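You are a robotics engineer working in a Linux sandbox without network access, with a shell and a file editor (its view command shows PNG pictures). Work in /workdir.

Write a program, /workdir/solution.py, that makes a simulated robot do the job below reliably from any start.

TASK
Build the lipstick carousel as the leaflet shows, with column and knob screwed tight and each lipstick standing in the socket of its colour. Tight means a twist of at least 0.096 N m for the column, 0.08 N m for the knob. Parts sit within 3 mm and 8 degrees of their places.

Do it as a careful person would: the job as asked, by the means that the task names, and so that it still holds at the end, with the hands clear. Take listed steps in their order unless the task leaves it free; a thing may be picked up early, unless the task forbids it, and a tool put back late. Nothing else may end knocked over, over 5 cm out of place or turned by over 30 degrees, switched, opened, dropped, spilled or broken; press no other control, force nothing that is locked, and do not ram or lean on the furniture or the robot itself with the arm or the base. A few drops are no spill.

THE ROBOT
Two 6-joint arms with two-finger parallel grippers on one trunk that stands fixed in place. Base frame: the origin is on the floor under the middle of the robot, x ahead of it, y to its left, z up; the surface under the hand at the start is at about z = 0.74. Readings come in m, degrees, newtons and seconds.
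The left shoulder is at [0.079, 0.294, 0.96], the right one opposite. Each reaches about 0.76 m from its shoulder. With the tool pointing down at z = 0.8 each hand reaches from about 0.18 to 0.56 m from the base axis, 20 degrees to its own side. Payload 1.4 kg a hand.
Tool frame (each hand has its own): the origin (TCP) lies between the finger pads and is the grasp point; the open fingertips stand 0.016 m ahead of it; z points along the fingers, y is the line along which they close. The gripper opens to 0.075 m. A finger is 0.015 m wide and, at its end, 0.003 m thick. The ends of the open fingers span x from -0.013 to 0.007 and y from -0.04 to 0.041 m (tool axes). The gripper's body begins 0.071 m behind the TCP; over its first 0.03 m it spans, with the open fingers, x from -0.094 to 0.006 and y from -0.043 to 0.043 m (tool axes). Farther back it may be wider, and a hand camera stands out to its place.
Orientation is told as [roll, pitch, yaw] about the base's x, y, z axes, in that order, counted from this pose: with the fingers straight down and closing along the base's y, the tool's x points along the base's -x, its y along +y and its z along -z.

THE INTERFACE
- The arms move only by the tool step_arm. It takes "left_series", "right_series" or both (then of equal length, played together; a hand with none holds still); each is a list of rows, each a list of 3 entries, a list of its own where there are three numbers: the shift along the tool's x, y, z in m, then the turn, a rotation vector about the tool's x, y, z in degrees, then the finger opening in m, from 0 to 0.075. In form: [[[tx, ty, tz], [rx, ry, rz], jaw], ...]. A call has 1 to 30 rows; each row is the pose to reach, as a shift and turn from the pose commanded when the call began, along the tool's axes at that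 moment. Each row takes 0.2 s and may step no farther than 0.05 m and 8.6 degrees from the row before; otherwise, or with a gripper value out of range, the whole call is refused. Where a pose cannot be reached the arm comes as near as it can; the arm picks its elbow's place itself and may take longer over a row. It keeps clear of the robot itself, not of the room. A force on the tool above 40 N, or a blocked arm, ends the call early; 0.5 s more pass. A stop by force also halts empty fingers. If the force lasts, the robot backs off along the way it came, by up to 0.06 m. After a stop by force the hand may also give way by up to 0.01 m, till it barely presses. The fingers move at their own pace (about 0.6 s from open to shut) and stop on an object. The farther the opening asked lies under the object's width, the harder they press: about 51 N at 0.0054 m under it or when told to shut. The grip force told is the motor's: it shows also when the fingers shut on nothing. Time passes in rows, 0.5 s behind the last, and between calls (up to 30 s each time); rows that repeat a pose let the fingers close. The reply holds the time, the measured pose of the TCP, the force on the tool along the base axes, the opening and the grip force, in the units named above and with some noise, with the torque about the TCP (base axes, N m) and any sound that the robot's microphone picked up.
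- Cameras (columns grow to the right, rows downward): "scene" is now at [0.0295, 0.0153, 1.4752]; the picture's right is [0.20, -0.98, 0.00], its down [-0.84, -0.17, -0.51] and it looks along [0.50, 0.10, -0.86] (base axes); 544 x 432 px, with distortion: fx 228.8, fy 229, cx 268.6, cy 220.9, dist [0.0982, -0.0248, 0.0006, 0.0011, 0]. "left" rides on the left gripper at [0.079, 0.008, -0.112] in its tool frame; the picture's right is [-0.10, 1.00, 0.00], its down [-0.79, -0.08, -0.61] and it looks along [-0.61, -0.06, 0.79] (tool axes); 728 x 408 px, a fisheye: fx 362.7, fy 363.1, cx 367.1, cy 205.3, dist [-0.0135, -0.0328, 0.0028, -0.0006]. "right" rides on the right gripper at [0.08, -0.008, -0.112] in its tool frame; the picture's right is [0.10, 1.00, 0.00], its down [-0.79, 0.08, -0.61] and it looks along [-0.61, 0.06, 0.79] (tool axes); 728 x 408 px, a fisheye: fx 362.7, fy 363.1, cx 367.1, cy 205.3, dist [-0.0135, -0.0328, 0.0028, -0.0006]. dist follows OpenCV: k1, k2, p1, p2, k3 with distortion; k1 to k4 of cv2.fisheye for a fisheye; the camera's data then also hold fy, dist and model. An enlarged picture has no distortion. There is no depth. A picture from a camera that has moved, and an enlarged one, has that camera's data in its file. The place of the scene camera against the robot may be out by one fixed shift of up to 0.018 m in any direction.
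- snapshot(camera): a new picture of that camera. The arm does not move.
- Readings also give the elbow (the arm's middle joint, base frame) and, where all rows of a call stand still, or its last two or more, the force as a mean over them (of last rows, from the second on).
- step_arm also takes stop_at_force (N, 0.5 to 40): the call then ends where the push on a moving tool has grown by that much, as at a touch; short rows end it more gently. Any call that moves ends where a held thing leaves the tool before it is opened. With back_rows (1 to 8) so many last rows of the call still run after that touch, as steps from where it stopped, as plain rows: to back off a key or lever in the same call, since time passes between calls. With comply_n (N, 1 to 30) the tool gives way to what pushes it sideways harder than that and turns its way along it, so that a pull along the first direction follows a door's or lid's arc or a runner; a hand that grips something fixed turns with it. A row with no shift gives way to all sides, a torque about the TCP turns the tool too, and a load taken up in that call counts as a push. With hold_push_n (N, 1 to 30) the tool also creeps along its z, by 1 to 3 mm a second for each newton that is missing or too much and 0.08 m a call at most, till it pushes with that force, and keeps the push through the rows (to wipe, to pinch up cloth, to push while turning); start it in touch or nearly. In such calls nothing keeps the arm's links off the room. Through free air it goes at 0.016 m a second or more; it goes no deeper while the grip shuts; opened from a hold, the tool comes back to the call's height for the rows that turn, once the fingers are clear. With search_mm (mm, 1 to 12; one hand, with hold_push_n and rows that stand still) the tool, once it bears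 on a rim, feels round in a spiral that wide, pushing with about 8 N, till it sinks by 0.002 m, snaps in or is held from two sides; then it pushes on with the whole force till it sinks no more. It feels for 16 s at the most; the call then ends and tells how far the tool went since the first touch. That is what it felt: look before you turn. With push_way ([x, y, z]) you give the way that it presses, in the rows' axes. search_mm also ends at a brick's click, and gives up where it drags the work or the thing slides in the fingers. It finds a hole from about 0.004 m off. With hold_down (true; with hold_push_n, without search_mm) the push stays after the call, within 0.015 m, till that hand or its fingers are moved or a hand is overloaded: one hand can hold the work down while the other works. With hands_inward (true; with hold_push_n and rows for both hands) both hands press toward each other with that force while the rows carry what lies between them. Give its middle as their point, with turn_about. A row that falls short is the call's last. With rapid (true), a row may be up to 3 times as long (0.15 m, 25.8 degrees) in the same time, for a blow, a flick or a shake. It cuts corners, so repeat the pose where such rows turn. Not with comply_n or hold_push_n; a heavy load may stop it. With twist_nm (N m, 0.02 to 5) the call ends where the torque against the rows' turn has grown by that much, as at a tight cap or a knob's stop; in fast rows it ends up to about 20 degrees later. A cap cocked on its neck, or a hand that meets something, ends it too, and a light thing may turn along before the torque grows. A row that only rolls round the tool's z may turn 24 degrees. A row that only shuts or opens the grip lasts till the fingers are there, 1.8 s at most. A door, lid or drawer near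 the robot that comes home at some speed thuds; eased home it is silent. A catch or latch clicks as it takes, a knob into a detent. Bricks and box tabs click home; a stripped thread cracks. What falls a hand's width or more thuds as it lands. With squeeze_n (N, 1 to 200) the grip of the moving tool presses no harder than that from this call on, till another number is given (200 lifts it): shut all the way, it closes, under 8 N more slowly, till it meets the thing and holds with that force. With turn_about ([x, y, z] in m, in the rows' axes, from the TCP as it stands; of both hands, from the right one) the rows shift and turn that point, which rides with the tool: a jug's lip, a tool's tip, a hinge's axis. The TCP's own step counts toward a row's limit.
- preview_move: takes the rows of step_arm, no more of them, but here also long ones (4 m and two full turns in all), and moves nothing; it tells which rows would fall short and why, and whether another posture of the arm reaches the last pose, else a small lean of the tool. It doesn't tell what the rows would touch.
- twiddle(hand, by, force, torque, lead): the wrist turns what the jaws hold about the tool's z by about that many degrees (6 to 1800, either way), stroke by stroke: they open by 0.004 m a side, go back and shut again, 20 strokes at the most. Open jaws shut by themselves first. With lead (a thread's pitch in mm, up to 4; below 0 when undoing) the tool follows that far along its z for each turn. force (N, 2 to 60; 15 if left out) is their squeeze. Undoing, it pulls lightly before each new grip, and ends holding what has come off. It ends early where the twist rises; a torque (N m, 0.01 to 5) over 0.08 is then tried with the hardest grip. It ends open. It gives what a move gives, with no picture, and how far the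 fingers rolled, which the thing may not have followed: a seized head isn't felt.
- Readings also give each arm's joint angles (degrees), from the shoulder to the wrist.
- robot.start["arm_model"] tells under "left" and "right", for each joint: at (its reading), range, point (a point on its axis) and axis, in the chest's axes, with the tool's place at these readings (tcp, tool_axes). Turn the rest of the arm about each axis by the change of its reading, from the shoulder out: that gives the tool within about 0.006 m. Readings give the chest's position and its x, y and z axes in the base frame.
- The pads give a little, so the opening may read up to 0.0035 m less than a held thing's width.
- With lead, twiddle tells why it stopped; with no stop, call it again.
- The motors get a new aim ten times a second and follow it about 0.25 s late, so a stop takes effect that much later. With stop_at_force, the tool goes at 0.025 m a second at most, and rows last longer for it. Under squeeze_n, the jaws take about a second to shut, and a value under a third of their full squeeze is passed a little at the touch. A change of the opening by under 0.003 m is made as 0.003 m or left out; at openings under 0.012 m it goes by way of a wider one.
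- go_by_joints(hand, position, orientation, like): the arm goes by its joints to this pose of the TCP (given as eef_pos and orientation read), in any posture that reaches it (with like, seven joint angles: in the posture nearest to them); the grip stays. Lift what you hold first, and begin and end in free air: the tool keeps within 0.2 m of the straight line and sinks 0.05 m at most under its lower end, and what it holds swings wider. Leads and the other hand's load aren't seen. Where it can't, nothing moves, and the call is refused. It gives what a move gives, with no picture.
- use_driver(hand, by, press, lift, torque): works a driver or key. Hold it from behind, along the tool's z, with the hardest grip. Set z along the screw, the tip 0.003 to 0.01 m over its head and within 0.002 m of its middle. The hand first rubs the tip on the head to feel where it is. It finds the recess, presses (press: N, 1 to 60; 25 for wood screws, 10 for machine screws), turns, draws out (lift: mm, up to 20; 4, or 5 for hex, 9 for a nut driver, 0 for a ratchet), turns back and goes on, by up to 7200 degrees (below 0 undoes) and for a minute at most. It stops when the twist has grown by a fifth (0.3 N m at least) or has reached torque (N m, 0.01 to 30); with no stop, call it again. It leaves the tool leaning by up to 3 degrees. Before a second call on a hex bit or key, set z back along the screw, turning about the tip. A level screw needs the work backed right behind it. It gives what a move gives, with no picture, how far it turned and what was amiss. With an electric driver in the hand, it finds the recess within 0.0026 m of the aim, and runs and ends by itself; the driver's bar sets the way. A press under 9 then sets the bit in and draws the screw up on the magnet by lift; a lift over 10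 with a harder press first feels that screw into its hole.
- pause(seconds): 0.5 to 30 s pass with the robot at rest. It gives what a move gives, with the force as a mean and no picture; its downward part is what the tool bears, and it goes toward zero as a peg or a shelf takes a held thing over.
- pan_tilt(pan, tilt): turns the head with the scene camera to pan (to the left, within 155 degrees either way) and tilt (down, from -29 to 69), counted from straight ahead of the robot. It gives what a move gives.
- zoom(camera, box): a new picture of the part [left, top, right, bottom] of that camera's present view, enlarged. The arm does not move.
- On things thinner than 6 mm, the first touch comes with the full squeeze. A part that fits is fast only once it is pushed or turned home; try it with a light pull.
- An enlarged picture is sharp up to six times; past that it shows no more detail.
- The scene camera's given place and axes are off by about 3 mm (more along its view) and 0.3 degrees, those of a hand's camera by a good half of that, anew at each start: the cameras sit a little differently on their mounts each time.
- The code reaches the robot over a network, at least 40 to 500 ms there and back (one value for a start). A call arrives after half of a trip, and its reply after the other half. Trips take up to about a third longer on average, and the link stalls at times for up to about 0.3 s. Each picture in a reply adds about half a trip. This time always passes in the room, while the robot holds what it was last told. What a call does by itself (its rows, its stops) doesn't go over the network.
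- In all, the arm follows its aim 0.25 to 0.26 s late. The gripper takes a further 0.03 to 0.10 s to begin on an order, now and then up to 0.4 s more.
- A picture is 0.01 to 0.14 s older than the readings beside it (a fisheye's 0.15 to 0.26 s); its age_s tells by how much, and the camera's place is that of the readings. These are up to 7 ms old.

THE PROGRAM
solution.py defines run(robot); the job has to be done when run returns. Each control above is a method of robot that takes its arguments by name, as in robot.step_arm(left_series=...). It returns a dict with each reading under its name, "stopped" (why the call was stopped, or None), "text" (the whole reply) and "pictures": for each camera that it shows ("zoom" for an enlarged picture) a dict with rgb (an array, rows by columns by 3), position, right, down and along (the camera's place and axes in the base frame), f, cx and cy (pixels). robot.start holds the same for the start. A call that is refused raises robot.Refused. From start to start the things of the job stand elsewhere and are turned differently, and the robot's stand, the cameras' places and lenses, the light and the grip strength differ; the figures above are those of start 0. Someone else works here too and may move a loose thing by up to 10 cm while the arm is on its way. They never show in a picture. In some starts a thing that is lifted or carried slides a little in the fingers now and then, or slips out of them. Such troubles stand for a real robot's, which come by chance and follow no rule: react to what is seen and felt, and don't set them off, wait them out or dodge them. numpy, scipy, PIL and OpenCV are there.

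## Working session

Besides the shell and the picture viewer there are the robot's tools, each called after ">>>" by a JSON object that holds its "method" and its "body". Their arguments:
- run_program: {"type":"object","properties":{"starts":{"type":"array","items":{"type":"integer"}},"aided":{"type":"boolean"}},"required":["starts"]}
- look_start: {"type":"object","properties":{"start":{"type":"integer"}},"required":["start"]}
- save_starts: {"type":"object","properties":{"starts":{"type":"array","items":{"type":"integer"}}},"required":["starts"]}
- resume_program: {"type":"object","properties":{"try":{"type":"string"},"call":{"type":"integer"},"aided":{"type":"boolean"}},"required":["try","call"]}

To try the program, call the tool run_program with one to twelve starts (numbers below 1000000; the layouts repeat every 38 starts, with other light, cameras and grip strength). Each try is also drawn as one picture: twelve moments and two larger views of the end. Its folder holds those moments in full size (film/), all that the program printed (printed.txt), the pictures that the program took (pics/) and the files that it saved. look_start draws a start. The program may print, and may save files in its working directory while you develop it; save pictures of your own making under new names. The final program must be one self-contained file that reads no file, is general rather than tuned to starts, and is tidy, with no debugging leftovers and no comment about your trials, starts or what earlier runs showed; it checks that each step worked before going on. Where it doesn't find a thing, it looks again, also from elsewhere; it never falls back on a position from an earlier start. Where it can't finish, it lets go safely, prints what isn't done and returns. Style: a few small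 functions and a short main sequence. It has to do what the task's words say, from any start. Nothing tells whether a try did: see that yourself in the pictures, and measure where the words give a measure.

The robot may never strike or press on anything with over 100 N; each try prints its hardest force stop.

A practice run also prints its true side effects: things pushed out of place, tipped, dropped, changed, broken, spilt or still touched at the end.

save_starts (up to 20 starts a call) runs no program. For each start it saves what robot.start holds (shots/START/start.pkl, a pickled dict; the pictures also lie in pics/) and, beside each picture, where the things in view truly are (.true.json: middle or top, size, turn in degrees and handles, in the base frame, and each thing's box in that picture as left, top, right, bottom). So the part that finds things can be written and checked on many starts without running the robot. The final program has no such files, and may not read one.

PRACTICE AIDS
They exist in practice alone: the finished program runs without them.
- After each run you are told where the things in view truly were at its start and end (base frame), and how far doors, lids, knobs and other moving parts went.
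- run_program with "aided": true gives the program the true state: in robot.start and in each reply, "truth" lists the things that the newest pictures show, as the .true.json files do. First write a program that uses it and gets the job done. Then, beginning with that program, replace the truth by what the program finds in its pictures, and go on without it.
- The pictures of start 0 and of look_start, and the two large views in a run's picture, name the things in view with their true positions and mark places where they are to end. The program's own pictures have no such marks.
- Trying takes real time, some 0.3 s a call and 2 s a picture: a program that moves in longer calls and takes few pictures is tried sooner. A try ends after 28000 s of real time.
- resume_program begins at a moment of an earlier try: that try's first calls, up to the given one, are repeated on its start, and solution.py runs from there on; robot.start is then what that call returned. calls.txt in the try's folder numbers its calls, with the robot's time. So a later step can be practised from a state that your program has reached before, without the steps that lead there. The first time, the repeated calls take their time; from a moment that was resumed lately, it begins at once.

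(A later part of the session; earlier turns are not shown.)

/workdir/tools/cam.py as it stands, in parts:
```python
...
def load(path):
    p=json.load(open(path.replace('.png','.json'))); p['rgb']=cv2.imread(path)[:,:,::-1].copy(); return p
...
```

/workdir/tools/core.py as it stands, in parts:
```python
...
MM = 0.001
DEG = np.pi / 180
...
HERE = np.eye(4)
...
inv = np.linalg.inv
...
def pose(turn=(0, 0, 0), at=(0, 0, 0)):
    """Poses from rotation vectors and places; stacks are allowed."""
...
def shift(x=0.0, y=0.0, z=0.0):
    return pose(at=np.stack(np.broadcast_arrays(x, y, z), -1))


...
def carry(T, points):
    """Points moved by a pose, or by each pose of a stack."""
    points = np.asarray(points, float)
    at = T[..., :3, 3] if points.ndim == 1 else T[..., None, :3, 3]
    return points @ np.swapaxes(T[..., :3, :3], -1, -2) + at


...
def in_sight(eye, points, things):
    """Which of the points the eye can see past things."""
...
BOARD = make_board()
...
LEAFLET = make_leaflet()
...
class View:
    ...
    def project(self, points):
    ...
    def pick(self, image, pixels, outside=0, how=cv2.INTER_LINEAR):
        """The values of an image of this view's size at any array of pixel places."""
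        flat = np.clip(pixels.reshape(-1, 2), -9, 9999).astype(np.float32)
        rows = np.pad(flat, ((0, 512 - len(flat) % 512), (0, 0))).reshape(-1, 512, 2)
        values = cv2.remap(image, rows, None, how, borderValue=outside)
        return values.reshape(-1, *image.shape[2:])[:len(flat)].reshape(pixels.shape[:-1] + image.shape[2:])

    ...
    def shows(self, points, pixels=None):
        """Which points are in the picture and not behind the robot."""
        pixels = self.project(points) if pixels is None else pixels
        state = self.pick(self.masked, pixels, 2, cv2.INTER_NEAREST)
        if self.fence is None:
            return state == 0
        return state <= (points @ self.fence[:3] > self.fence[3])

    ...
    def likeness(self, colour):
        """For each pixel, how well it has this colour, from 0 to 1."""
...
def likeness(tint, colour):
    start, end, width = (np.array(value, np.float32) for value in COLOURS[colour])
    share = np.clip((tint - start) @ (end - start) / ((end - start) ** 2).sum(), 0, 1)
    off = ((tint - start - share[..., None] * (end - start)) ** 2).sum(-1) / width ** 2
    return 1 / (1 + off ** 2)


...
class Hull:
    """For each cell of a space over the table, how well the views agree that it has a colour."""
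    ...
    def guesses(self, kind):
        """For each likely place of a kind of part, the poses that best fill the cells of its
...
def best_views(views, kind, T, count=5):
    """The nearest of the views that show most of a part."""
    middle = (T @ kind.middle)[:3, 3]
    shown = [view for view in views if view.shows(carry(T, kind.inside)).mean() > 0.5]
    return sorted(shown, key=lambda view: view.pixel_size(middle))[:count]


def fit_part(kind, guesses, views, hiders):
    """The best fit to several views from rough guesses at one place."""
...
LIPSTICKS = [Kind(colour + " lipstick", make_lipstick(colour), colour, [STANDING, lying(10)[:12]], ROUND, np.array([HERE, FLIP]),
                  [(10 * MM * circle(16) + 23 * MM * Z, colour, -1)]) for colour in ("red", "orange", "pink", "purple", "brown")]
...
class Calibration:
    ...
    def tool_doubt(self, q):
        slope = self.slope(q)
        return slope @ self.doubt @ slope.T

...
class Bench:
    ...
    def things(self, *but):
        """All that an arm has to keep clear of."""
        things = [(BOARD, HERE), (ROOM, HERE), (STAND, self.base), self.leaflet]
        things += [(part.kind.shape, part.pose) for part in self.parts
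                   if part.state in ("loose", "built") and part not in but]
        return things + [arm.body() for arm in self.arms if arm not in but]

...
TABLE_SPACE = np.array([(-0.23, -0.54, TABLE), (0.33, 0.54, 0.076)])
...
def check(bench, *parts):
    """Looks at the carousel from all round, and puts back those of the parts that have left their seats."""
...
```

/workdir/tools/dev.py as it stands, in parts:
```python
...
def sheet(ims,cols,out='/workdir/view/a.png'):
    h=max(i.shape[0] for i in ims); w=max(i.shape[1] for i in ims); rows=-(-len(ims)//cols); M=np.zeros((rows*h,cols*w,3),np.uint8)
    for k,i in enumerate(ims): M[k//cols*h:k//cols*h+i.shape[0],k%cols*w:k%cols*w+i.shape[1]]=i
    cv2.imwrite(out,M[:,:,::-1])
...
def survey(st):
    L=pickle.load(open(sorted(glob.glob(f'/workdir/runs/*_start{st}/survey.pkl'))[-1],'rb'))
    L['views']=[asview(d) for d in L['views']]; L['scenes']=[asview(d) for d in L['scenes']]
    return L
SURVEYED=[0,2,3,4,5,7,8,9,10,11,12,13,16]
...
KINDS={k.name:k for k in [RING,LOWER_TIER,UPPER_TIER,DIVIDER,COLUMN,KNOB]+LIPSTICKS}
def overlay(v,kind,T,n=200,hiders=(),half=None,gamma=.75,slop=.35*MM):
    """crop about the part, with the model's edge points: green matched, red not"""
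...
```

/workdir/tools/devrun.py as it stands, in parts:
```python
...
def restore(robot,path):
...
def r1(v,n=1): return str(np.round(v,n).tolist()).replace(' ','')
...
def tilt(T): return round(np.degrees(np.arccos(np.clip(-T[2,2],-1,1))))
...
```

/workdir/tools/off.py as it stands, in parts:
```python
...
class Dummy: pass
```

View /workdir/runs/027_start3/film.png

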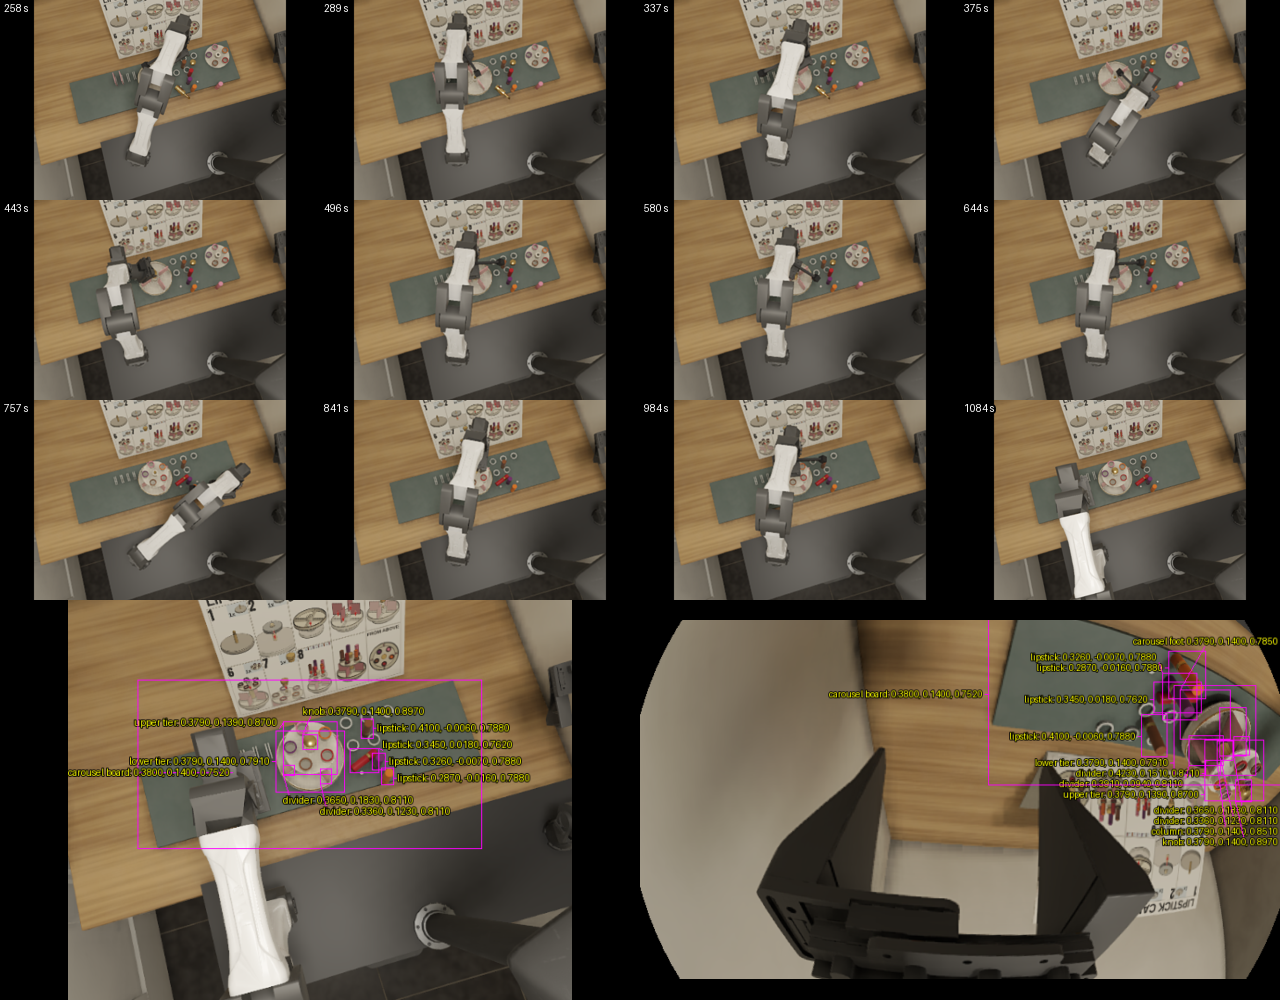

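```bash
cd /workdir; ls runs/027_start3/pics | tail -40; cat tools/show.py tools/off.py tools/mont.py; cat tools/x12.py; cat tools/xall.py
```

```text
202_left.json
202_left.png
209_left.json
209_left.png
211_left.json
211_left.png
219_left.json
219_left.png
241_left.json
241_left.png
245_left.json
245_left.png
327_left.json
327_left.png
330_left.json
330_left.png
337_left.json
337_left.png
348_left.json
348_left.png
351_left.json
351_left.png
354_left.json
354_left.png
361_left.json
361_left.png
364_left.json
364_left.png
371_left.json
371_left.png
373_left.json
373_left.png
379_left.json
379_left.png
392_left.json
392_left.png
395_left.json
395_left.png
507_left.json
507_left.png
# usage: show.py run n1 n2 ... : overlay of the part that was fitted at these calls
from off import *
import dev,sys
run=sys.argv[1]; ims=[]
for n in sys.argv[2:]:
    b=restore(Dummy(),f'/workdir/runs/{run}/cp_v{n}.pkl'); v=b.views[-1]; a=v.arm
    if a.part: k=a.part.kind; T=a.held; H=(); d=spread(1.5*DEG,.8*MM)
    else:
        p=min((p for p in b.parts if p.state=='loose'),key=lambda p:norm(p.middle-carry(a.tool,[0,0,.05]))); k=p.kind; T=p.pose; H=b.things(p,*b.arms); d=k.doubt(T,1.5*MM,p.flat)
    f=Fit(k.shape,T,d,[v],H,4*MM,slop=.25*MM); print(n,k.name,round(f.share,2),f.total)
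    im=dev.overlay(v,k,f.pose,320,H,slop=.25*MM); cv2.putText(im,n,(2,12),0,.5,(0,255,255)); ims.append(im)
dev.sheet(ims,4)
# offline access to checkpoints
import os,sys
sys.path.insert(0,'/workdir/tools')
from core import *
os.makedirs('/tmp/w',exist_ok=True); os.chdir('/tmp/w')
exec(open('/workdir/tools/devrun.py').read())
class Dummy: pass
import sys
from PIL import Image, ImageDraw
def mont(files, out, cols=2, scale=1.0, label=True):
    ims=[Image.open(f).convert('RGB') for f in files]
    ims=[i.resize((int(i.width*scale),int(i.height*scale)),Image.LANCZOS) for i in ims]
    w=max(i.width for i in ims); h=max(i.height for i in ims)
    rows=(len(ims)+cols-1)//cols
    M=Image.new('RGB',(w*cols,h*rows))
    for k,i in enumerate(ims):
        if label: ImageDraw.Draw(i).text((3,3),'/'.join(files[k].split('/')[-3::2]),fill=(0,255,0))
        M.paste(i,((k%cols)*w,(k//cols)*h))
    M.save(out)
if __name__=='__main__':
    mont(sys.argv[4:],sys.argv[1],int(sys.argv[2]),float(sys.argv[3]))
def run(robot):
    robot=Spy(robot); bench=restore(robot,'/workdir/runs/025_start3/cp_105.pkl'); carry_on(bench,12,20)
def run(robot):
    carry_on(Bench(Spy(robot)))
```

```bash
cd /workdir; P=runs/027_start3/pics; python tools/mont.py view/a.png 2 0.85 $P/330_left.png $P/337_left.png $P/348_left.png $P/351_left.png $P/354_left.png $P/361_left.png $P/364_left.png $P/371_left.png
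```

```text
(no output)
```

View /workdir/view/a.png

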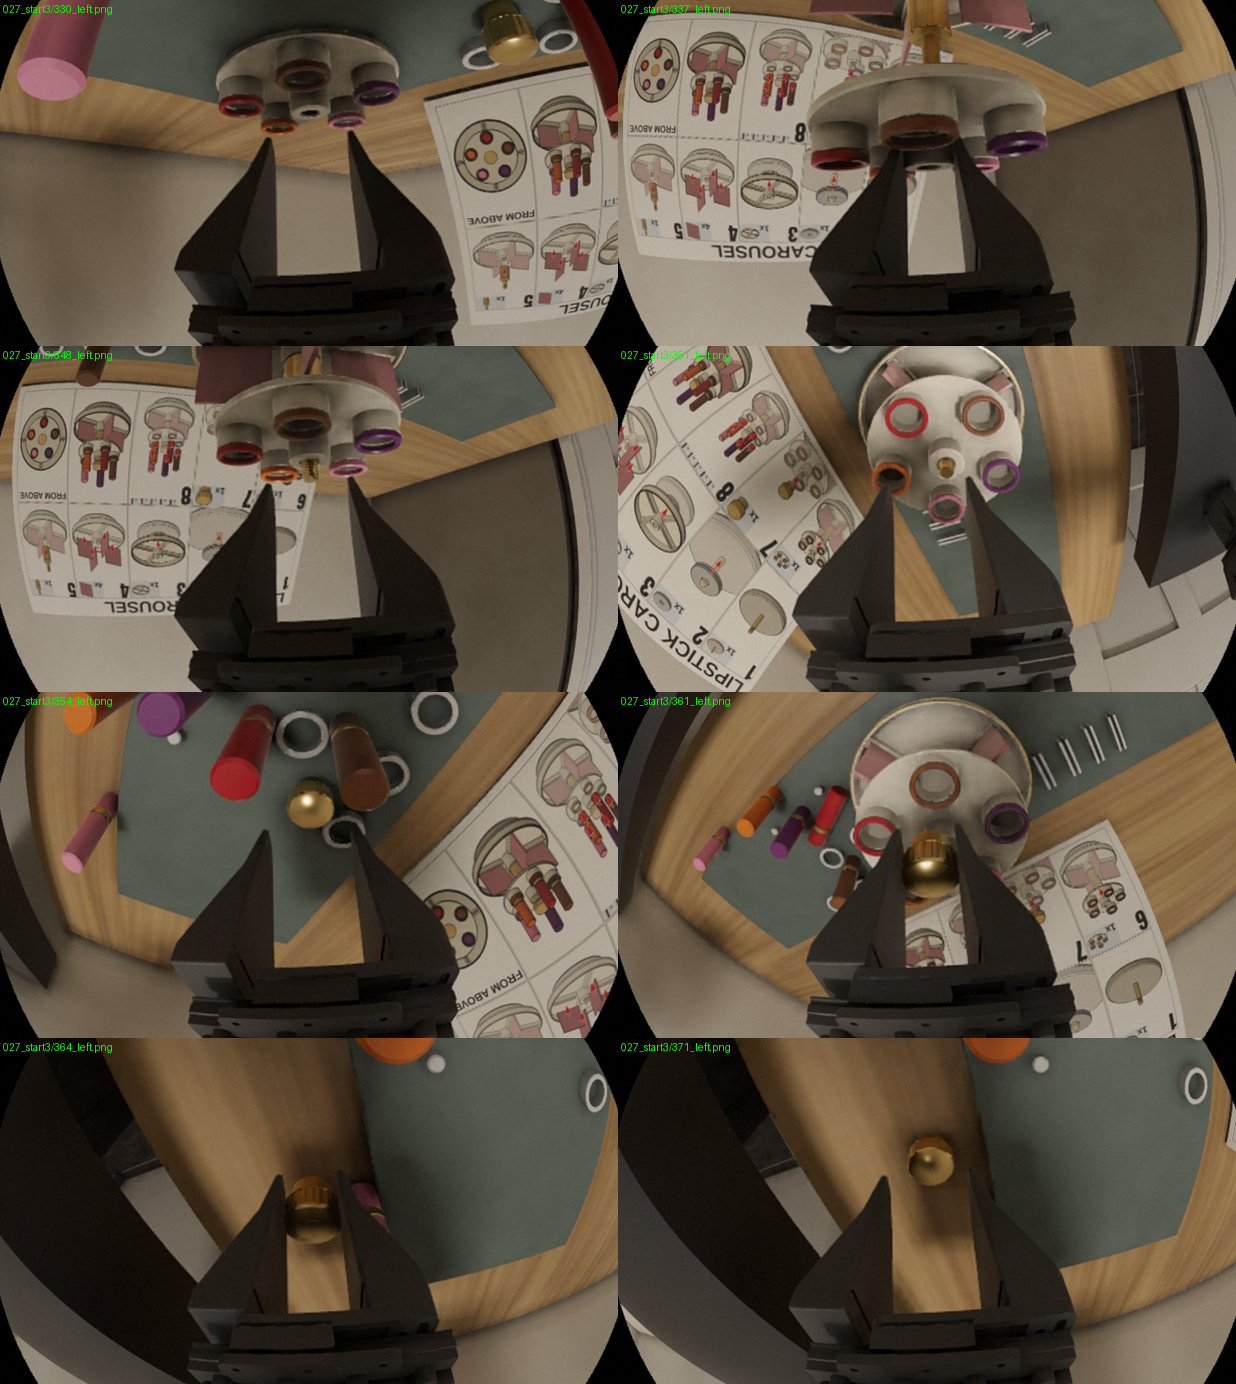

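```bash
cd /workdir; export PYTHONPATH=$PYTHONPATH:/workdir/tools OMP_NUM_THREADS=1; cat > /tmp/a.py <<'E'
from off import *
for n in (303,305,308,318):
    r=Dummy(); b=restore(r,f'/workdir/runs/027_start3/cp_v{n}.pkl')
    print(n,[(p.kind.name[:6],p.state[0],r1(p.middle/MM,0)) for p in b.parts if 'lip' in p.kind.name or 'knob' in p.kind.name])
    Bi=inv(b.TB); print('   true',[(o['name'][:4],r1(carry(Bi,o['centre'])/MM,0),o['tilt']) for o in r.seen if o['name'] in('lipstick','knob')])
    a=b.views[-1].arm; print('  q',a.q/DEG,'state',r1(a.calibration.state[:10]/DEG,2), r1(a.calibration.state[22:]*U,2), b.views[-1].located, b.views[-1].lens.get('age_s'))
    print('  doubt',np.sqrt(np.diag(a.calibration.tool_doubt(a.q)))*U)
E
python /tmp/a.py; grep -n "lip" runs/025_start3/log.txt | head; cat runs/027_start3/pics/354_left.json
```

```text
303 [('red li', 'l', '[-18.0,-164.0,37.0]'), ('orange', 'l', '[-93.0,-156.0,37.0]'), ('pink l', 'l', '[62.0,-325.0,51.0]'), ('purple', 'l', '[-54.0,-147.0,37.0]'), ('brown ', 'l', '[29.0,-146.0,37.0]'), ('knob', 'l', '[31.0,-195.0,14.0]')]
   true [('lips', '[-18.0,-164.0,36.0]', 0), ('lips', '[-93.0,-156.0,36.0]', 0), ('lips', '[-111.0,-274.0,24.0]', 0), ('lips', '[-54.0,-147.0,36.0]', 0), ('lips', '[29.0,-146.0,36.0]', 0), ('knob', '[31.0,-195.0,14.0]', 0)]
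  q [-44.45  13.8   17.77 -36.46  43.2   71.15] state [0.12,-0.27,0.12,-4.68,-0.5,4.74,0.54,0.02,0.03,-0.02] [0.01,0.04,0.04,-0.33,-0.05,0.05] True 0.23
  doubt [0.04 0.05 0.05 0.33 0.25 0.24]
305 [('red li', 'l', '[-18.0,-164.0,37.0]'), ('orange', 'l', '[-93.0,-156.0,37.0]'), ('pink l', 'l', '[62.0,-325.0,51.0]'), ('purple', 'l', '[-54.0,-147.0,37.0]'), ('brown ', 'l', '[29.0,-146.0,37.0]'), ('knob', 'l', '[31.0,-195.0,14.0]')]
   true [('lips', '[-18.0,-164.0,36.0]', 0), ('lips', '[-93.0,-156.0,36.0]', 0), ('lips', '[-111.0,-274.0,24.0]', 0), ('lips', '[-54.0,-147.0,36.0]', 0), ('lips', '[29.0,-146.0,36.0]', 0), ('knob', '[31.0,-195.0,14.0]', 0)]
  q [-22.82  24.8   -9.98 -10.1    2.49  92.73] state [0.12,-0.26,0.13,-4.7,-0.5,4.74,0.54,0.03,0.02,-0.02] [-0.01,-0.02,-0.03,0.16,-0.16,-0.06] True 0.233
  doubt [0.05 0.08 0.02 0.33 0.23 0.19]
308 [('red li', 'l', '[-18.0,-164.0,37.0]'), ('orange', 'l', '[-93.0,-156.0,37.0]'), ('pink l', 'l', '[62.0,-325.0,51.0]'), ('purple', 'l', '[-54.0,-147.0,37.0]'), ('brown ', 'l', '[29.0,-146.0,37.0]'), ('knob', 'l', '[31.0,-195.0,14.0]')]
   true [('lips', '[-18.0,-164.0,36.0]', 0), ('lips', '[-93.0,-156.0,36.0]', 0), ('lips', '[-111.0,-274.0,24.0]', 0), ('lips', '[-54.0,-147.0,36.0]', 0), ('lips', '[29.0,-146.0,36.0]', 0), ('knob', '[31.0,-195.0,14.0]', 0)]
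  q [-44.4   66.87 -54.53 -16.48  -2.5  -17.96] state [0.12,-0.26,0.13,-4.7,-0.5,4.74,0.54,0.03,0.02,-0.02] [-0.0,-0.0,-0.0,0.01,-0.01,-0.0] False 0.203
  doubt [0.1  0.1  0.09 0.62 0.59 0.62]
318 [('red li', 'l', '[-18.0,-164.0,37.0]'), ('orange', 'l', '[-93.0,-156.0,37.0]'), ('pink l', 'l', '[62.0,-325.0,51.0]'), ('purple', 'l', '[-54.0,-147.0,37.0]'), ('brown ', 'l', '[29.0,-146.0,37.0]'), ('knob', 'h', '[35.0,-200.0,14.0]')]
   true [('lips', '[-35.0,-122.0,10.0]', 90), ('lips', '[-93.0,-156.0,36.0]', 0), ('lips', '[-107.0,-283.0,25.0]', 16), ('lips', '[-54.0,-147.0,36.0]', 0), ('lips', '[29.0,-146.0,36.0]', 0), ('knob', '[-135.0,-242.0,32.0]', 2)]
  q [-64.58  50.55 -15.34 -36.    -4.05 -39.86] state [0.11,-0.23,0.16,-4.71,-0.53,4.75,0.56,-0.03,0.02,-0.02] [0.06,-0.0,0.05,-0.16,0.6,-0.51] True 0.213
  doubt [0.04 0.05 0.04 0.07 0.12 0.19]
{"position": [0.3824, 0.0444, 0.9323], "right": [0.9277, 0.3733, -0.0099], "down": [0.2815, -0.6817, 0.6753], "along": [0.2453, -0.6292, -0.7374], "f": 362.7, "cx": 367.1, "cy": 205.3, "fy": 363.1, "dist": [-0.0135, -0.0328, 0.0028, -0.0006], "model": "fisheye", "age_s": 0.203}
```

```bash
cd /workdir; export PYTHONPATH=$PYTHONPATH:/workdir/tools OMP_NUM_THREADS=1; head -8 runs/025_start3/log.txt | cut -c1-900; ls runs/025_start3/cp_s*; cat > /tmp/a.py <<'E'
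import pickle,json,glob
from off import *
s=pickle.load(open('/workdir/shots/3/start.pkl','rb')); print(s.keys())
for f in glob.glob('/workdir/shots/3/pics/*true.json')[:1]:
    print(f)
    for o in json.load(open(f)): print({k:v for k,v in o.items() if k in('name','centre','tilt','yaw')})
E
python /tmp/a.py; cat tools/dev.py
```

```text
 found call 32 [('divide', 'l', '[48.0,88.0,30.0]', 0, 1), ('divide', 'l', '[48.0,118.0,30.0]', 0, 1), ('divide', 'l', '[48.0,148.0,30.0]', 0, 1), ('divide', 'l', '[48.0,177.0,30.0]', 0, 1), ('red li', 'l', '[-18.0,-164.0,37.0]', 0, 1), ('orange', 'l', '[-93.0,-156.0,37.0]', 0, 1), ('pink l', 'l', '[62.0,-325.0,51.0]', 21, 0), ('purple', 'l', '[-54.0,-147.0,37.0]', 0, 1), ('brown ', 'l', '[29.0,-146.0,37.0]', 0, 1), ('lower ', 'l', '[50.0,322.0,15.0]', 0, 1), ('upper ', 'l', '[33.0,-319.0,12.0]', 0, 1), ('column', 'l', '[-95.0,-107.0,13.0]', 90, 1), ('knob', 'l', '[31.0,-195.0,14.0]', 0, 1), ('bearin', 'l', '[-97.0,113.0,4.0]', 0, 1)]
## 8 build_in bearing ring call 32 t 84
 take bearing ring left call 32 merit -0.5 w 48 at [-0.0,0.0,18.0] tilts 1 1 from [-97.0,113.0,1.0] to [0.0,0.0,16.0] 0
   part [0.0,0.0,0.0,0.1,0.0,-0.0] 0.99/67  ([0.2, 0.0, 0.4], 0.1, 0)
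   pinch 45.6
   grip [0.1,-1.5,0.0,-0.4,0.2,-0.5] 0.78/69  ([-0.9, 0.2, 0.9], 1.6, 0)
   enter True [-0.1,-0.0,0.2,-0.2,0.1,45.1] [-1.9  0.2 -1.4]
   let go [-0.1,0.0,0.2,-0.5,-0.3,1.2] [ 0.4 -0.9  2.1]
runs/025_start3/cp_s238.pkl
runs/025_start3/cp_s268.pkl
runs/025_start3/cp_s291.pkl
runs/025_start3/cp_s297.pkl
runs/025_start3/cp_s32.pkl
runs/025_start3/cp_s328.pkl
runs/025_start3/cp_s351.pkl
runs/025_start3/cp_s357.pkl
runs/025_start3/cp_s386.pkl
runs/025_start3/cp_s409.pkl
runs/025_start3/cp_s415.pkl
runs/025_start3/cp_s444.pkl
runs/025_start3/cp_s466.pkl
runs/025_start3/cp_s472.pkl
runs/025_start3/cp_s501.pkl
runs/025_start3/cp_s527.pkl
runs/025_start3/cp_s533.pkl
runs/025_start3/cp_s562.pkl
runs/025_start3/cp_s585.pkl
runs/025_start3/cp_s591.pkl
runs/025_start3/cp_s619.pkl
runs/025_start3/cp_s642.pkl
dict_keys(['stopped', 'text', 'clock', 'left_eef_pos', 'left_orientation', 'left_force', 'left_torque', 'left_gripper_width', 'left_finger_force', 'left_joint angles', 'left_elbow', 'right_eef_pos', 'right_orientation', 'right_force', 'right_torque', 'right_gripper_width', 'right_finger_force', 'right_joint angles', 'right_elbow', 'chest position', 'chest axes', 'pictures', 'arm_model'])
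/workdir/shots/3/pics/000_scene.true.json
import sys; sys.path.insert(0,'/workdir/tools')
import pickle, json, time, glob
from core import *
import core
import cam
np.set_printoptions(linewidth=200,suppress=True,precision=2)
R0=np.diag([-1.,1,-1])
def readpose(r,h):
    T=pose(at=r[h+'_eef_pos']); T[:3,:3]=Rotation.from_euler('xyz',r[h+'_orientation'],degrees=True).as_matrix()@R0; return T
def draw(view,things,sc=1,im=None,hiders=(),col=(0,255,0),gamma=0.7):
    if im is None:
        im=cv2.resize((255*(view.rgb/255.)**gamma).astype(np.uint8),None,fx=sc,fy=sc,interpolation=cv2.INTER_CUBIC)
    for shape,T in things:
        f=Fit.__new__(Fit); f.shape=shape; f.pose=T
        P=f.edges_in(view,hiders)[0]
        for u in view.project(carry(T,P)): cv2.circle(im,tuple(np.round(((u+0.5)*sc-0.5)*16).astype(int).tolist()),12,col,-1,cv2.LINE_AA,4)
    return im
def sheet(ims,cols,out='/workdir/view/a.png'):
    h=max(i.shape[0] for i in ims); w=max(i.shape[1] for i in ims); rows=-(-len(ims)//cols); M=np.zeros((rows*h,cols*w,3),np.uint8)
    for k,i in enumerate(ims): M[k//cols*h:k//cols*h+i.shape[0],k%cols*w:k%cols*w+i.shape[1]]=i
    cv2.imwrite(out,M[:,:,::-1])
def section(view,c,half,z0,z1,k=10,axis=Z,step=5):
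    c=np.array(c,float)*MM; u=unit(np.cross(axis,view.place[:3,3]-c))
    zs=np.arange(z1,z0,-1/k); rs=np.arange(-half,half,1/k)
    P=c+rs[None,:,None]*MM*u+zs[:,None,None]*MM*axis
    im=view.pick(view.rgb,view.project(P),how=cv2.INTER_CUBIC).astype(np.float32); im=(255*np.clip(im/np.percentile(im,99.5),0,1)**0.8).astype(np.uint8)
    for z in range(int(np.ceil(z0/step)*step),int(z1),step):
        r=min(int(round((z1-z)*k)),len(zs)-1); im[r,::5]=(0,255,255); cv2.putText(im,str(z),(0,r),0,0.4,(0,255,255))
    for x in range(int(np.ceil(-half/step)*step),int(half),step):
        q=int(round((x+half)*k)); im[::5,q]=(0,255,255); cv2.putText(im,str(x),(q,10),0,0.35,(0,255,255))
    return im
def calibrate(make,p0,groups,prior,rounds=4,reach=4,sig=2.0,hiders=lambda g:()):
    """groups: list of (views, pose); each group's pose is free within prior. Fits the parameters."""
    from scipy.optimize import least_squares
    names=list(p0); p=np.array([p0[k] for k in names],float); start=p.copy(); mk=lambda p: make(**dict(zip(names,p)))
    poses=[g[1] for g in groups]
    for it in range(rounds):
        H=np.eye(len(p))/sig**2; b=(start-p)/sig**2; sh=mk(p); alts=[mk(p+1e-3*e) for e in np.eye(len(p))]; res=[]; shares=[]
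        for gi,g in enumerate(groups):
            f=Fit(sh,g[1],prior,g[0],hiders(g),(2 if it else 4)*MM,poses[gi]); poses[gi]=T=f.pose; shares.append(f.share)
            if f.share<0.25: continue
            A=[];B=[];m=[]
            for v in g[0]:
                eye=carry(inv(T),v.place[:3,3]); size=v.pixel_size(T[:3,3]); pitch=np.clip(5*size,1.2*MM,4*MM)
                P,al,out,col=sh.edges(eye,pitch); keep=v.shows(carry(T,P))
                keep[keep]=in_sight(v.place[:3,3],carry(T,(P+0.5*MM*out)[keep]),[(sh,T),*hiders(g)])
                if keep.sum()<3: continue
                noise=np.hypot(0.3,0.12*MM/size); R=T[:3,:3].T; W=carry(T,P[keep])
                n,found,ok=find_edges(v,W,al[keep]@R,out[keep]@R,col[keep],max(reach*(1.5 if it==0 else 1),1.2*MM/size)); u=v.project(W); ms=((found-u)*n).sum(1)
                Jp=[]
                for a in alts:
                    P2=a.edges(eye,pitch)[0]
                    Jp.append(((v.project(carry(T,P2[keep]))-u)*n).sum(1)/1e-3 if len(P2)==len(P) else 0*ms)
                sl=np.stack([((v.project(W+1e-5*e)-u)*n).sum(1)/1e-5 for e in (X,Y,Z)],1); Jt=np.hstack([np.cross(W-T[:3,3],sl),sl])
                sk=noise*(4 if it<rounds/2 else 1.5); w=ok/np.sqrt(1+(ms/sk)**2)/sk/2
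                A.append(np.array(Jp).T*w[:,None]); B.append(Jt*w[:,None]); m.append(ms*w); res+=list(np.abs(ms[ok])*size/MM)
            if not A: continue
            A=np.vstack(A);B=np.vstack(B);m=np.concatenate(m); C=inv(B.T@B+inv(prior)); bt=B.T@m-inv(prior)@gap(g[1],T)
            H+=A.T@A-A.T@B@C@B.T@A; b+=A.T@m-A.T@B@C@bt
        p=p+np.linalg.solve(H,b)
    print('median miss mm',np.median(res).round(3),'share',np.percentile(shares,[10,50,90]),{k:(round(float(v),2),round(float(s),2)) for k,v,s in zip(names,p,np.sqrt(np.diag(inv(H))))})
    return mk(p),poses
def asview(d):
    v=View.__new__(View); v.__dict__.update(d)
    if v.lens.get('model')=='fisheye': cv2.circle(v.masked,(int(v.lens['cx']),int(v.lens['cy'])),int(v.lens['f']*1.48),2,int(v.lens['f']))
    return v
def survey(st):
    L=pickle.load(open(sorted(glob.glob(f'/workdir/runs/*_start{st}/survey.pkl'))[-1],'rb'))
    L['views']=[asview(d) for d in L['views']]; L['scenes']=[asview(d) for d in L['scenes']]
    return L
SURVEYED=[0,2,3,4,5,7,8,9,10,11,12,13,16]
def true_parts(st):
    Bi=inv(cam.board(st)); out=[]
    for o in cam.truth(st):
        if o['name'] in('bearing ring','lower tier','divider','upper tier','lipstick','column','knob'):
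            out.append((o['name'],carry(Bi,o['centre']),o['tilt'],o['yaw']+np.degrees(np.arctan2(Bi[1,0],Bi[0,0]))))
    return out
def crop(v,c,half=0.045,n=120):
    e=v.place[:3,3]; F=frame(c-e,c,v.place[:3,0]); g=np.linspace(-half,half,n)
    P=carry(F,np.stack([*np.meshgrid(g,g),np.zeros((n,n))],-1).reshape(-1,3)).reshape(n,n,3)
    return v.pick(v.rgb,v.project(P),how=cv2.INTER_CUBIC)
KINDS={k.name:k for k in [RING,LOWER_TIER,UPPER_TIER,DIVIDER,COLUMN,KNOB]+LIPSTICKS}
def overlay(v,kind,T,n=200,hiders=(),half=None,gamma=.75,slop=.35*MM):
    """crop about the part, with the model's edge points: green matched, red not"""
    c=(T@kind.middle)[:3,3]; half=half or 0.6*norm(kind.shape.high-kind.shape.low)*(.8 if 'tier' in kind.name else 1)
    u=v.project(c[None])[0]; r=half/v.pixel_size(c); k=n/(2*r)
    M=np.array([[k,0,n/2-k*u[0]],[0,k,n/2-k*u[1]]]); im=cv2.warpAffine(v.rgb,M,(n,n),flags=cv2.INTER_CUBIC); im=(255*np.clip(im/max(np.percentile(im,99.5),1),0,1)**gamma).astype(np.uint8)
    f=Fit.__new__(Fit); f.shape=kind.shape; f.pose=T; f.slop=slop; E=f.edges_in(v,hiders)
    if len(E[0]):
        _,P,nrm,found,noise,_=f.match(v,*E,0); good=P[np.abs(((found-v.project(carry(T,P)))*nrm).sum(1))<2.2*noise]
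        for Q,col in((E[0],(255,0,0)),(good,(0,255,0))):
            for p in v.project(carry(T,Q)): cv2.circle(im,tuple(np.round((M@[*p,1])*16).astype(int).tolist()),12,col,-1,cv2.LINE_AA,4)
    return imTraceback (most recent call last):
  File "/tmp/a.py", line 6, in <module>
    for o in json.load(open(f)): print({k:v for k,v in o.items() if k in('name','centre','tilt','yaw')})
                                                       ^^^^^^^
AttributeError: 'str' object has no attribute 'items'
```

```bash
cd /workdir; export PYTHONPATH=$PYTHONPATH:/workdir/tools OMP_NUM_THREADS=1; cat > /tmp/a.py <<'E'
from off import *
import dev
r=Dummy(); b=restore(r,f'/workdir/runs/025_start3/cp_s32.pkl'); print(len(b.views),[p.state for p in b.parts])
k=LIPSTICKS[2]; ims=[]
for c in ([62,-325,51],[-111,-274,24]):
    T=shift(*np.array(c)*MM)@inv(k.middle)
    for v in best_views(b.views,k,T,4): ims.append(dev.overlay(v,k,T,250,half=.07))
    while len(ims)%4: ims.append(ims[-1]*0)
dev.sheet(ims,4)
h=Hull(b.views,*TABLE_SPACE,b.things(*b.arms))
for g in h.guesses(k):
    f=fit_part(k,g,b.views,b.things(*b.arms))
    if f: print(r1((f.pose@k.middle)[:3,3]/MM,0),180-tilt(f.pose),round(f.share,2),f.total,round(f.merit),f.sure,f.flat)
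E
python /tmp/a.py; sed -n 15,36p runs/025_start3/calls.txt
```

```text
10 ['lost', 'lost', 'lost', 'lost', 'lost', 'lost', 'lost', 'lost', 'lost', 'lost', 'lost', 'lost', 'lost', 'lost', 'built']
[-103.0,-276.0,38.0] 160 0.44 182 16 False False
[-111.0,-273.0,36.0] 0 0.28 175 -6 False True
[66.0,-323.0,36.0] 180 0.28 123 -2 False True
[-103.0,-276.0,38.0] 160 0.42 185 13 False False
[-103.0,-276.0,38.0] 160 0.44 184 17 False False
[-103.0,-279.0,35.0] 23 0.49 115 16 False False
[-103.0,-278.0,37.0] 23 0.47 123 15 False False
[-103.0,-277.0,38.0] 159 0.52 157 27 False False
[-105.0,-277.0,41.0] 23 0.33 88 -20 False False
15 44.2 s snapshot
16 47.9 s step_arm
17 48.1 s snapshot
18 53.1 s step_arm
19 53.3 s snapshot
20 56.5 s step_arm
21 56.7 s snapshot
22 61.6 s step_arm
23 66.0 s step_arm
24 66.2 s snapshot
25 69.8 s step_arm
26 70.0 s snapshot
27 73.6 s step_arm
28 73.8 s snapshot
29 80.6 s step_arm
30 80.8 s snapshot
31 83.8 s step_arm
32 84.0 s snapshot
33 103.5 s step_arm
34 103.8 s snapshot
35 105.4 s step_arm
36 107.1 s step_arm
```

View /workdir/view/a.png

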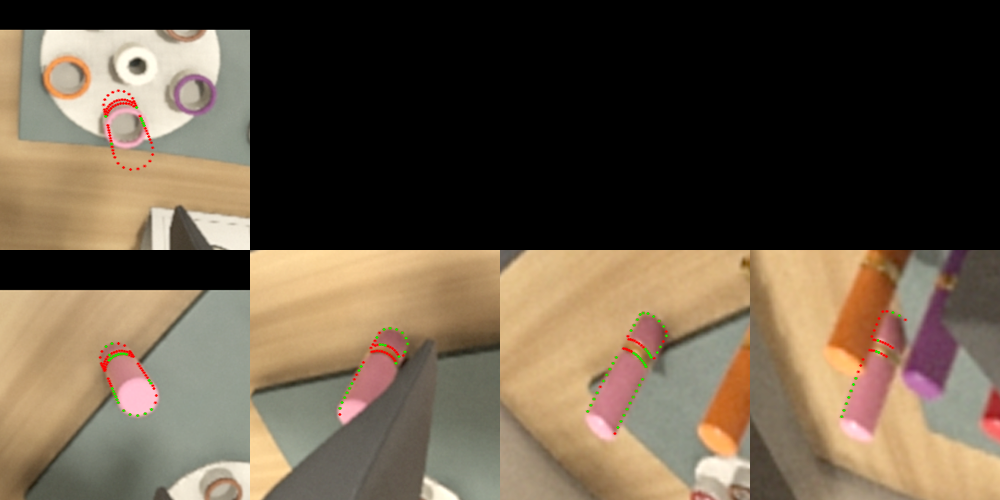

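```bash
cd /workdir
cat tools/t_find.py; ls tools; ls runs/*/cp_s* | awk -F/ '{print $2}' | uniq -c; ls runs/*/survey.pkl; du -sh runs; df -h /workdir | tail -1
```

```text
from dev import *
OUT={}
for st in ([int(a) for a in sys.argv[1:]] or SURVEYED):
    t=time.process_time()
    L=survey(st); V=[v for v in L['views'] if v.located]; tp=true_parts(st)
    leaf=find_leaflet(V); things=[(BOARD,HERE),(LEAFLET,leaf),(ROOM,HERE)]; t1=time.process_time()
    H=Hull(V,(-.23,-.52,-.012),(.33,.52,.076),things[:2]); t2=time.process_time(); s=''; res=[]
    def note(k,f,alt=''):
        global s
        c=(f.pose@k.middle)[:3,3]; n,tc,tt,ty=min([p for p in tp if p[0] in k.name],key=lambda p:norm(p[1]-c))
        tilt=np.degrees(np.arccos(f.pose[2,2])); e=norm(tc-c)/MM
        s+=f" {k.name[:3]}{'!!' if e>2.5 or abs(tilt-tt)>4 else ''} {e:.1f}/{tilt-tt:.0f}/{f.share:.2f}{alt};"
        things.append((k.shape,f.pose)); H.clear(things[-1:]); res.append((k.name,f.pose))
    for x,y in RACK: note(DIVIDER,fit_part(DIVIDER,[(shift(x*MM,y*MM),True)],V,things+[(DIVIDER.shape,shift(a*MM,b*MM)) for a,b in RACK if b>y]))
    s=s if '!' in s else ''
    todo=LIPSTICKS+[LOWER_TIER,UPPER_TIER,COLUMN,KNOB,RING]
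    for least in (.6,0):
      for k in list(todo):
        f=find_part(k,H,V,things)
        if f and (f.sure or not least): note(k,f,('' if f.flat else 'F')+('' if least else '?')); todo.remove(k)
    s=' '.join(w for w in s.split(';') if '!' in w or '?' in w)+str([k.name for k in todo] or '')
    print(st,s,'cpu %.1f %.1f %.1f'%(t1-t,t2-t1,time.process_time()-t2)); OUT[st]=(leaf,res)
for st in OUT: pickle.dump(OUT[st],open(f'/workdir/view/found{st}.pkl','wb'))
__pycache__
ba.py
build.py
cam.py
core.py
dev.py
devrun.py
drive.py
ed.py
kin.py
mock.py
mont.py
off.py
p.sh
show.py
sum.py
t_find.py
t_plan.py
t_show.py
x1.py
x10.py
x11.py
x12.py
x2.py
x3.py
x4.py
x5.py
x6.py
x7.py
x8.py
x9.py
x_survey.py
xall.py
xlib.py
     11 023_start16
      2 024_start16
      1 025_start0
      1 025_start1
      2 025_start2
     22 025_start3
runs/009_start0/survey.pkl
runs/009_start11/survey.pkl
runs/009_start7/survey.pkl
runs/010_start10/survey.pkl
runs/010_start12/survey.pkl
runs/010_start13/survey.pkl
runs/010_start16/survey.pkl
runs/010_start2/survey.pkl
runs/010_start3/survey.pkl
runs/010_start4/survey.pkl
runs/010_start5/survey.pkl
runs/010_start8/survey.pkl
runs/010_start9/survey.pkl
2.2G	runs
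/dev/vda        252G  3.9G   78G   5% /
```

```bash
cd /workdir; export PYTHONPATH=$PYTHONPATH:/workdir/tools OMP_NUM_THREADS=1; cat > tools/t_fill.py <<'E'
from dev import *
import collections
S=collections.defaultdict(list)
for st in SURVEYED:
    L=survey(st); V=[v for v in L['views'] if v.located]
    leaf,res=pickle.load(open(f'/workdir/view/found{st}.pkl','rb'))
    for name,T in res:
        k=KINDS[name]; hid=[(BOARD,HERE),(LEAFLET,leaf)]+[(KINDS[n].shape,U) for n,U in res if U is not T]
        P=carry(T,k.inside); vals=[]
        for v in best_views(V,k,T):
            sh=v.shows(P)&in_sight(v.place[:3,3],P,hid[1:])
            if sh.sum()>25: vals.append(v.pick(v.likeness(k.colour),v.project(P))[sh].mean())
        S[name].append((np.mean(vals),np.min(vals)))
for n,v in S.items(): v=np.array(v); print(n,np.sort(v[:,0])[:5],np.median(v[:,0]).round(2),'single',np.sort(v[:,1])[:5])
E
python tools/t_fill.py
```

```text
divider [0.51 0.62 0.64 0.67 0.67] 0.79 single [0.34 0.36 0.38 0.4  0.41]
red lipstick [0.55 0.65 0.65 0.7  0.7 ] 0.75 single [0.43 0.52 0.57 0.58 0.58]
orange lipstick [0.59 0.61 0.62 0.7  0.74] 0.76 single [0.39 0.52 0.55 0.56 0.6 ]
purple lipstick [0.67 0.71 0.73 0.74 0.74] 0.75 single [0.44 0.55 0.64 0.65 0.66]
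brown lipstick [0.62 0.62 0.64 0.65 0.69] 0.71 single [0.36 0.44 0.47 0.48 0.49]
lower tier [0.8  0.85 0.89 0.92 0.92] 0.93 single [0.6  0.62 0.79 0.83 0.87]
upper tier [0.47 0.6  0.61 0.62 0.63] 0.67 single [0.22 0.44 0.54 0.54 0.56]
column [0.41 0.64 0.65 0.7  0.7 ] 0.73 single [0.2  0.25 0.49 0.5  0.52]
knob [0.62 0.68 0.69 0.74 0.74] 0.77 single [0.42 0.59 0.61 0.65 0.65]
bearing ring [0.67 0.7  0.76 0.82 0.87] 0.91 single [0.31 0.42 0.49 0.61 0.77]
pink lipstick [0.49 0.52 0.55 0.56 0.58] 0.63 single [0.37 0.44 0.44 0.46 0.51]
```

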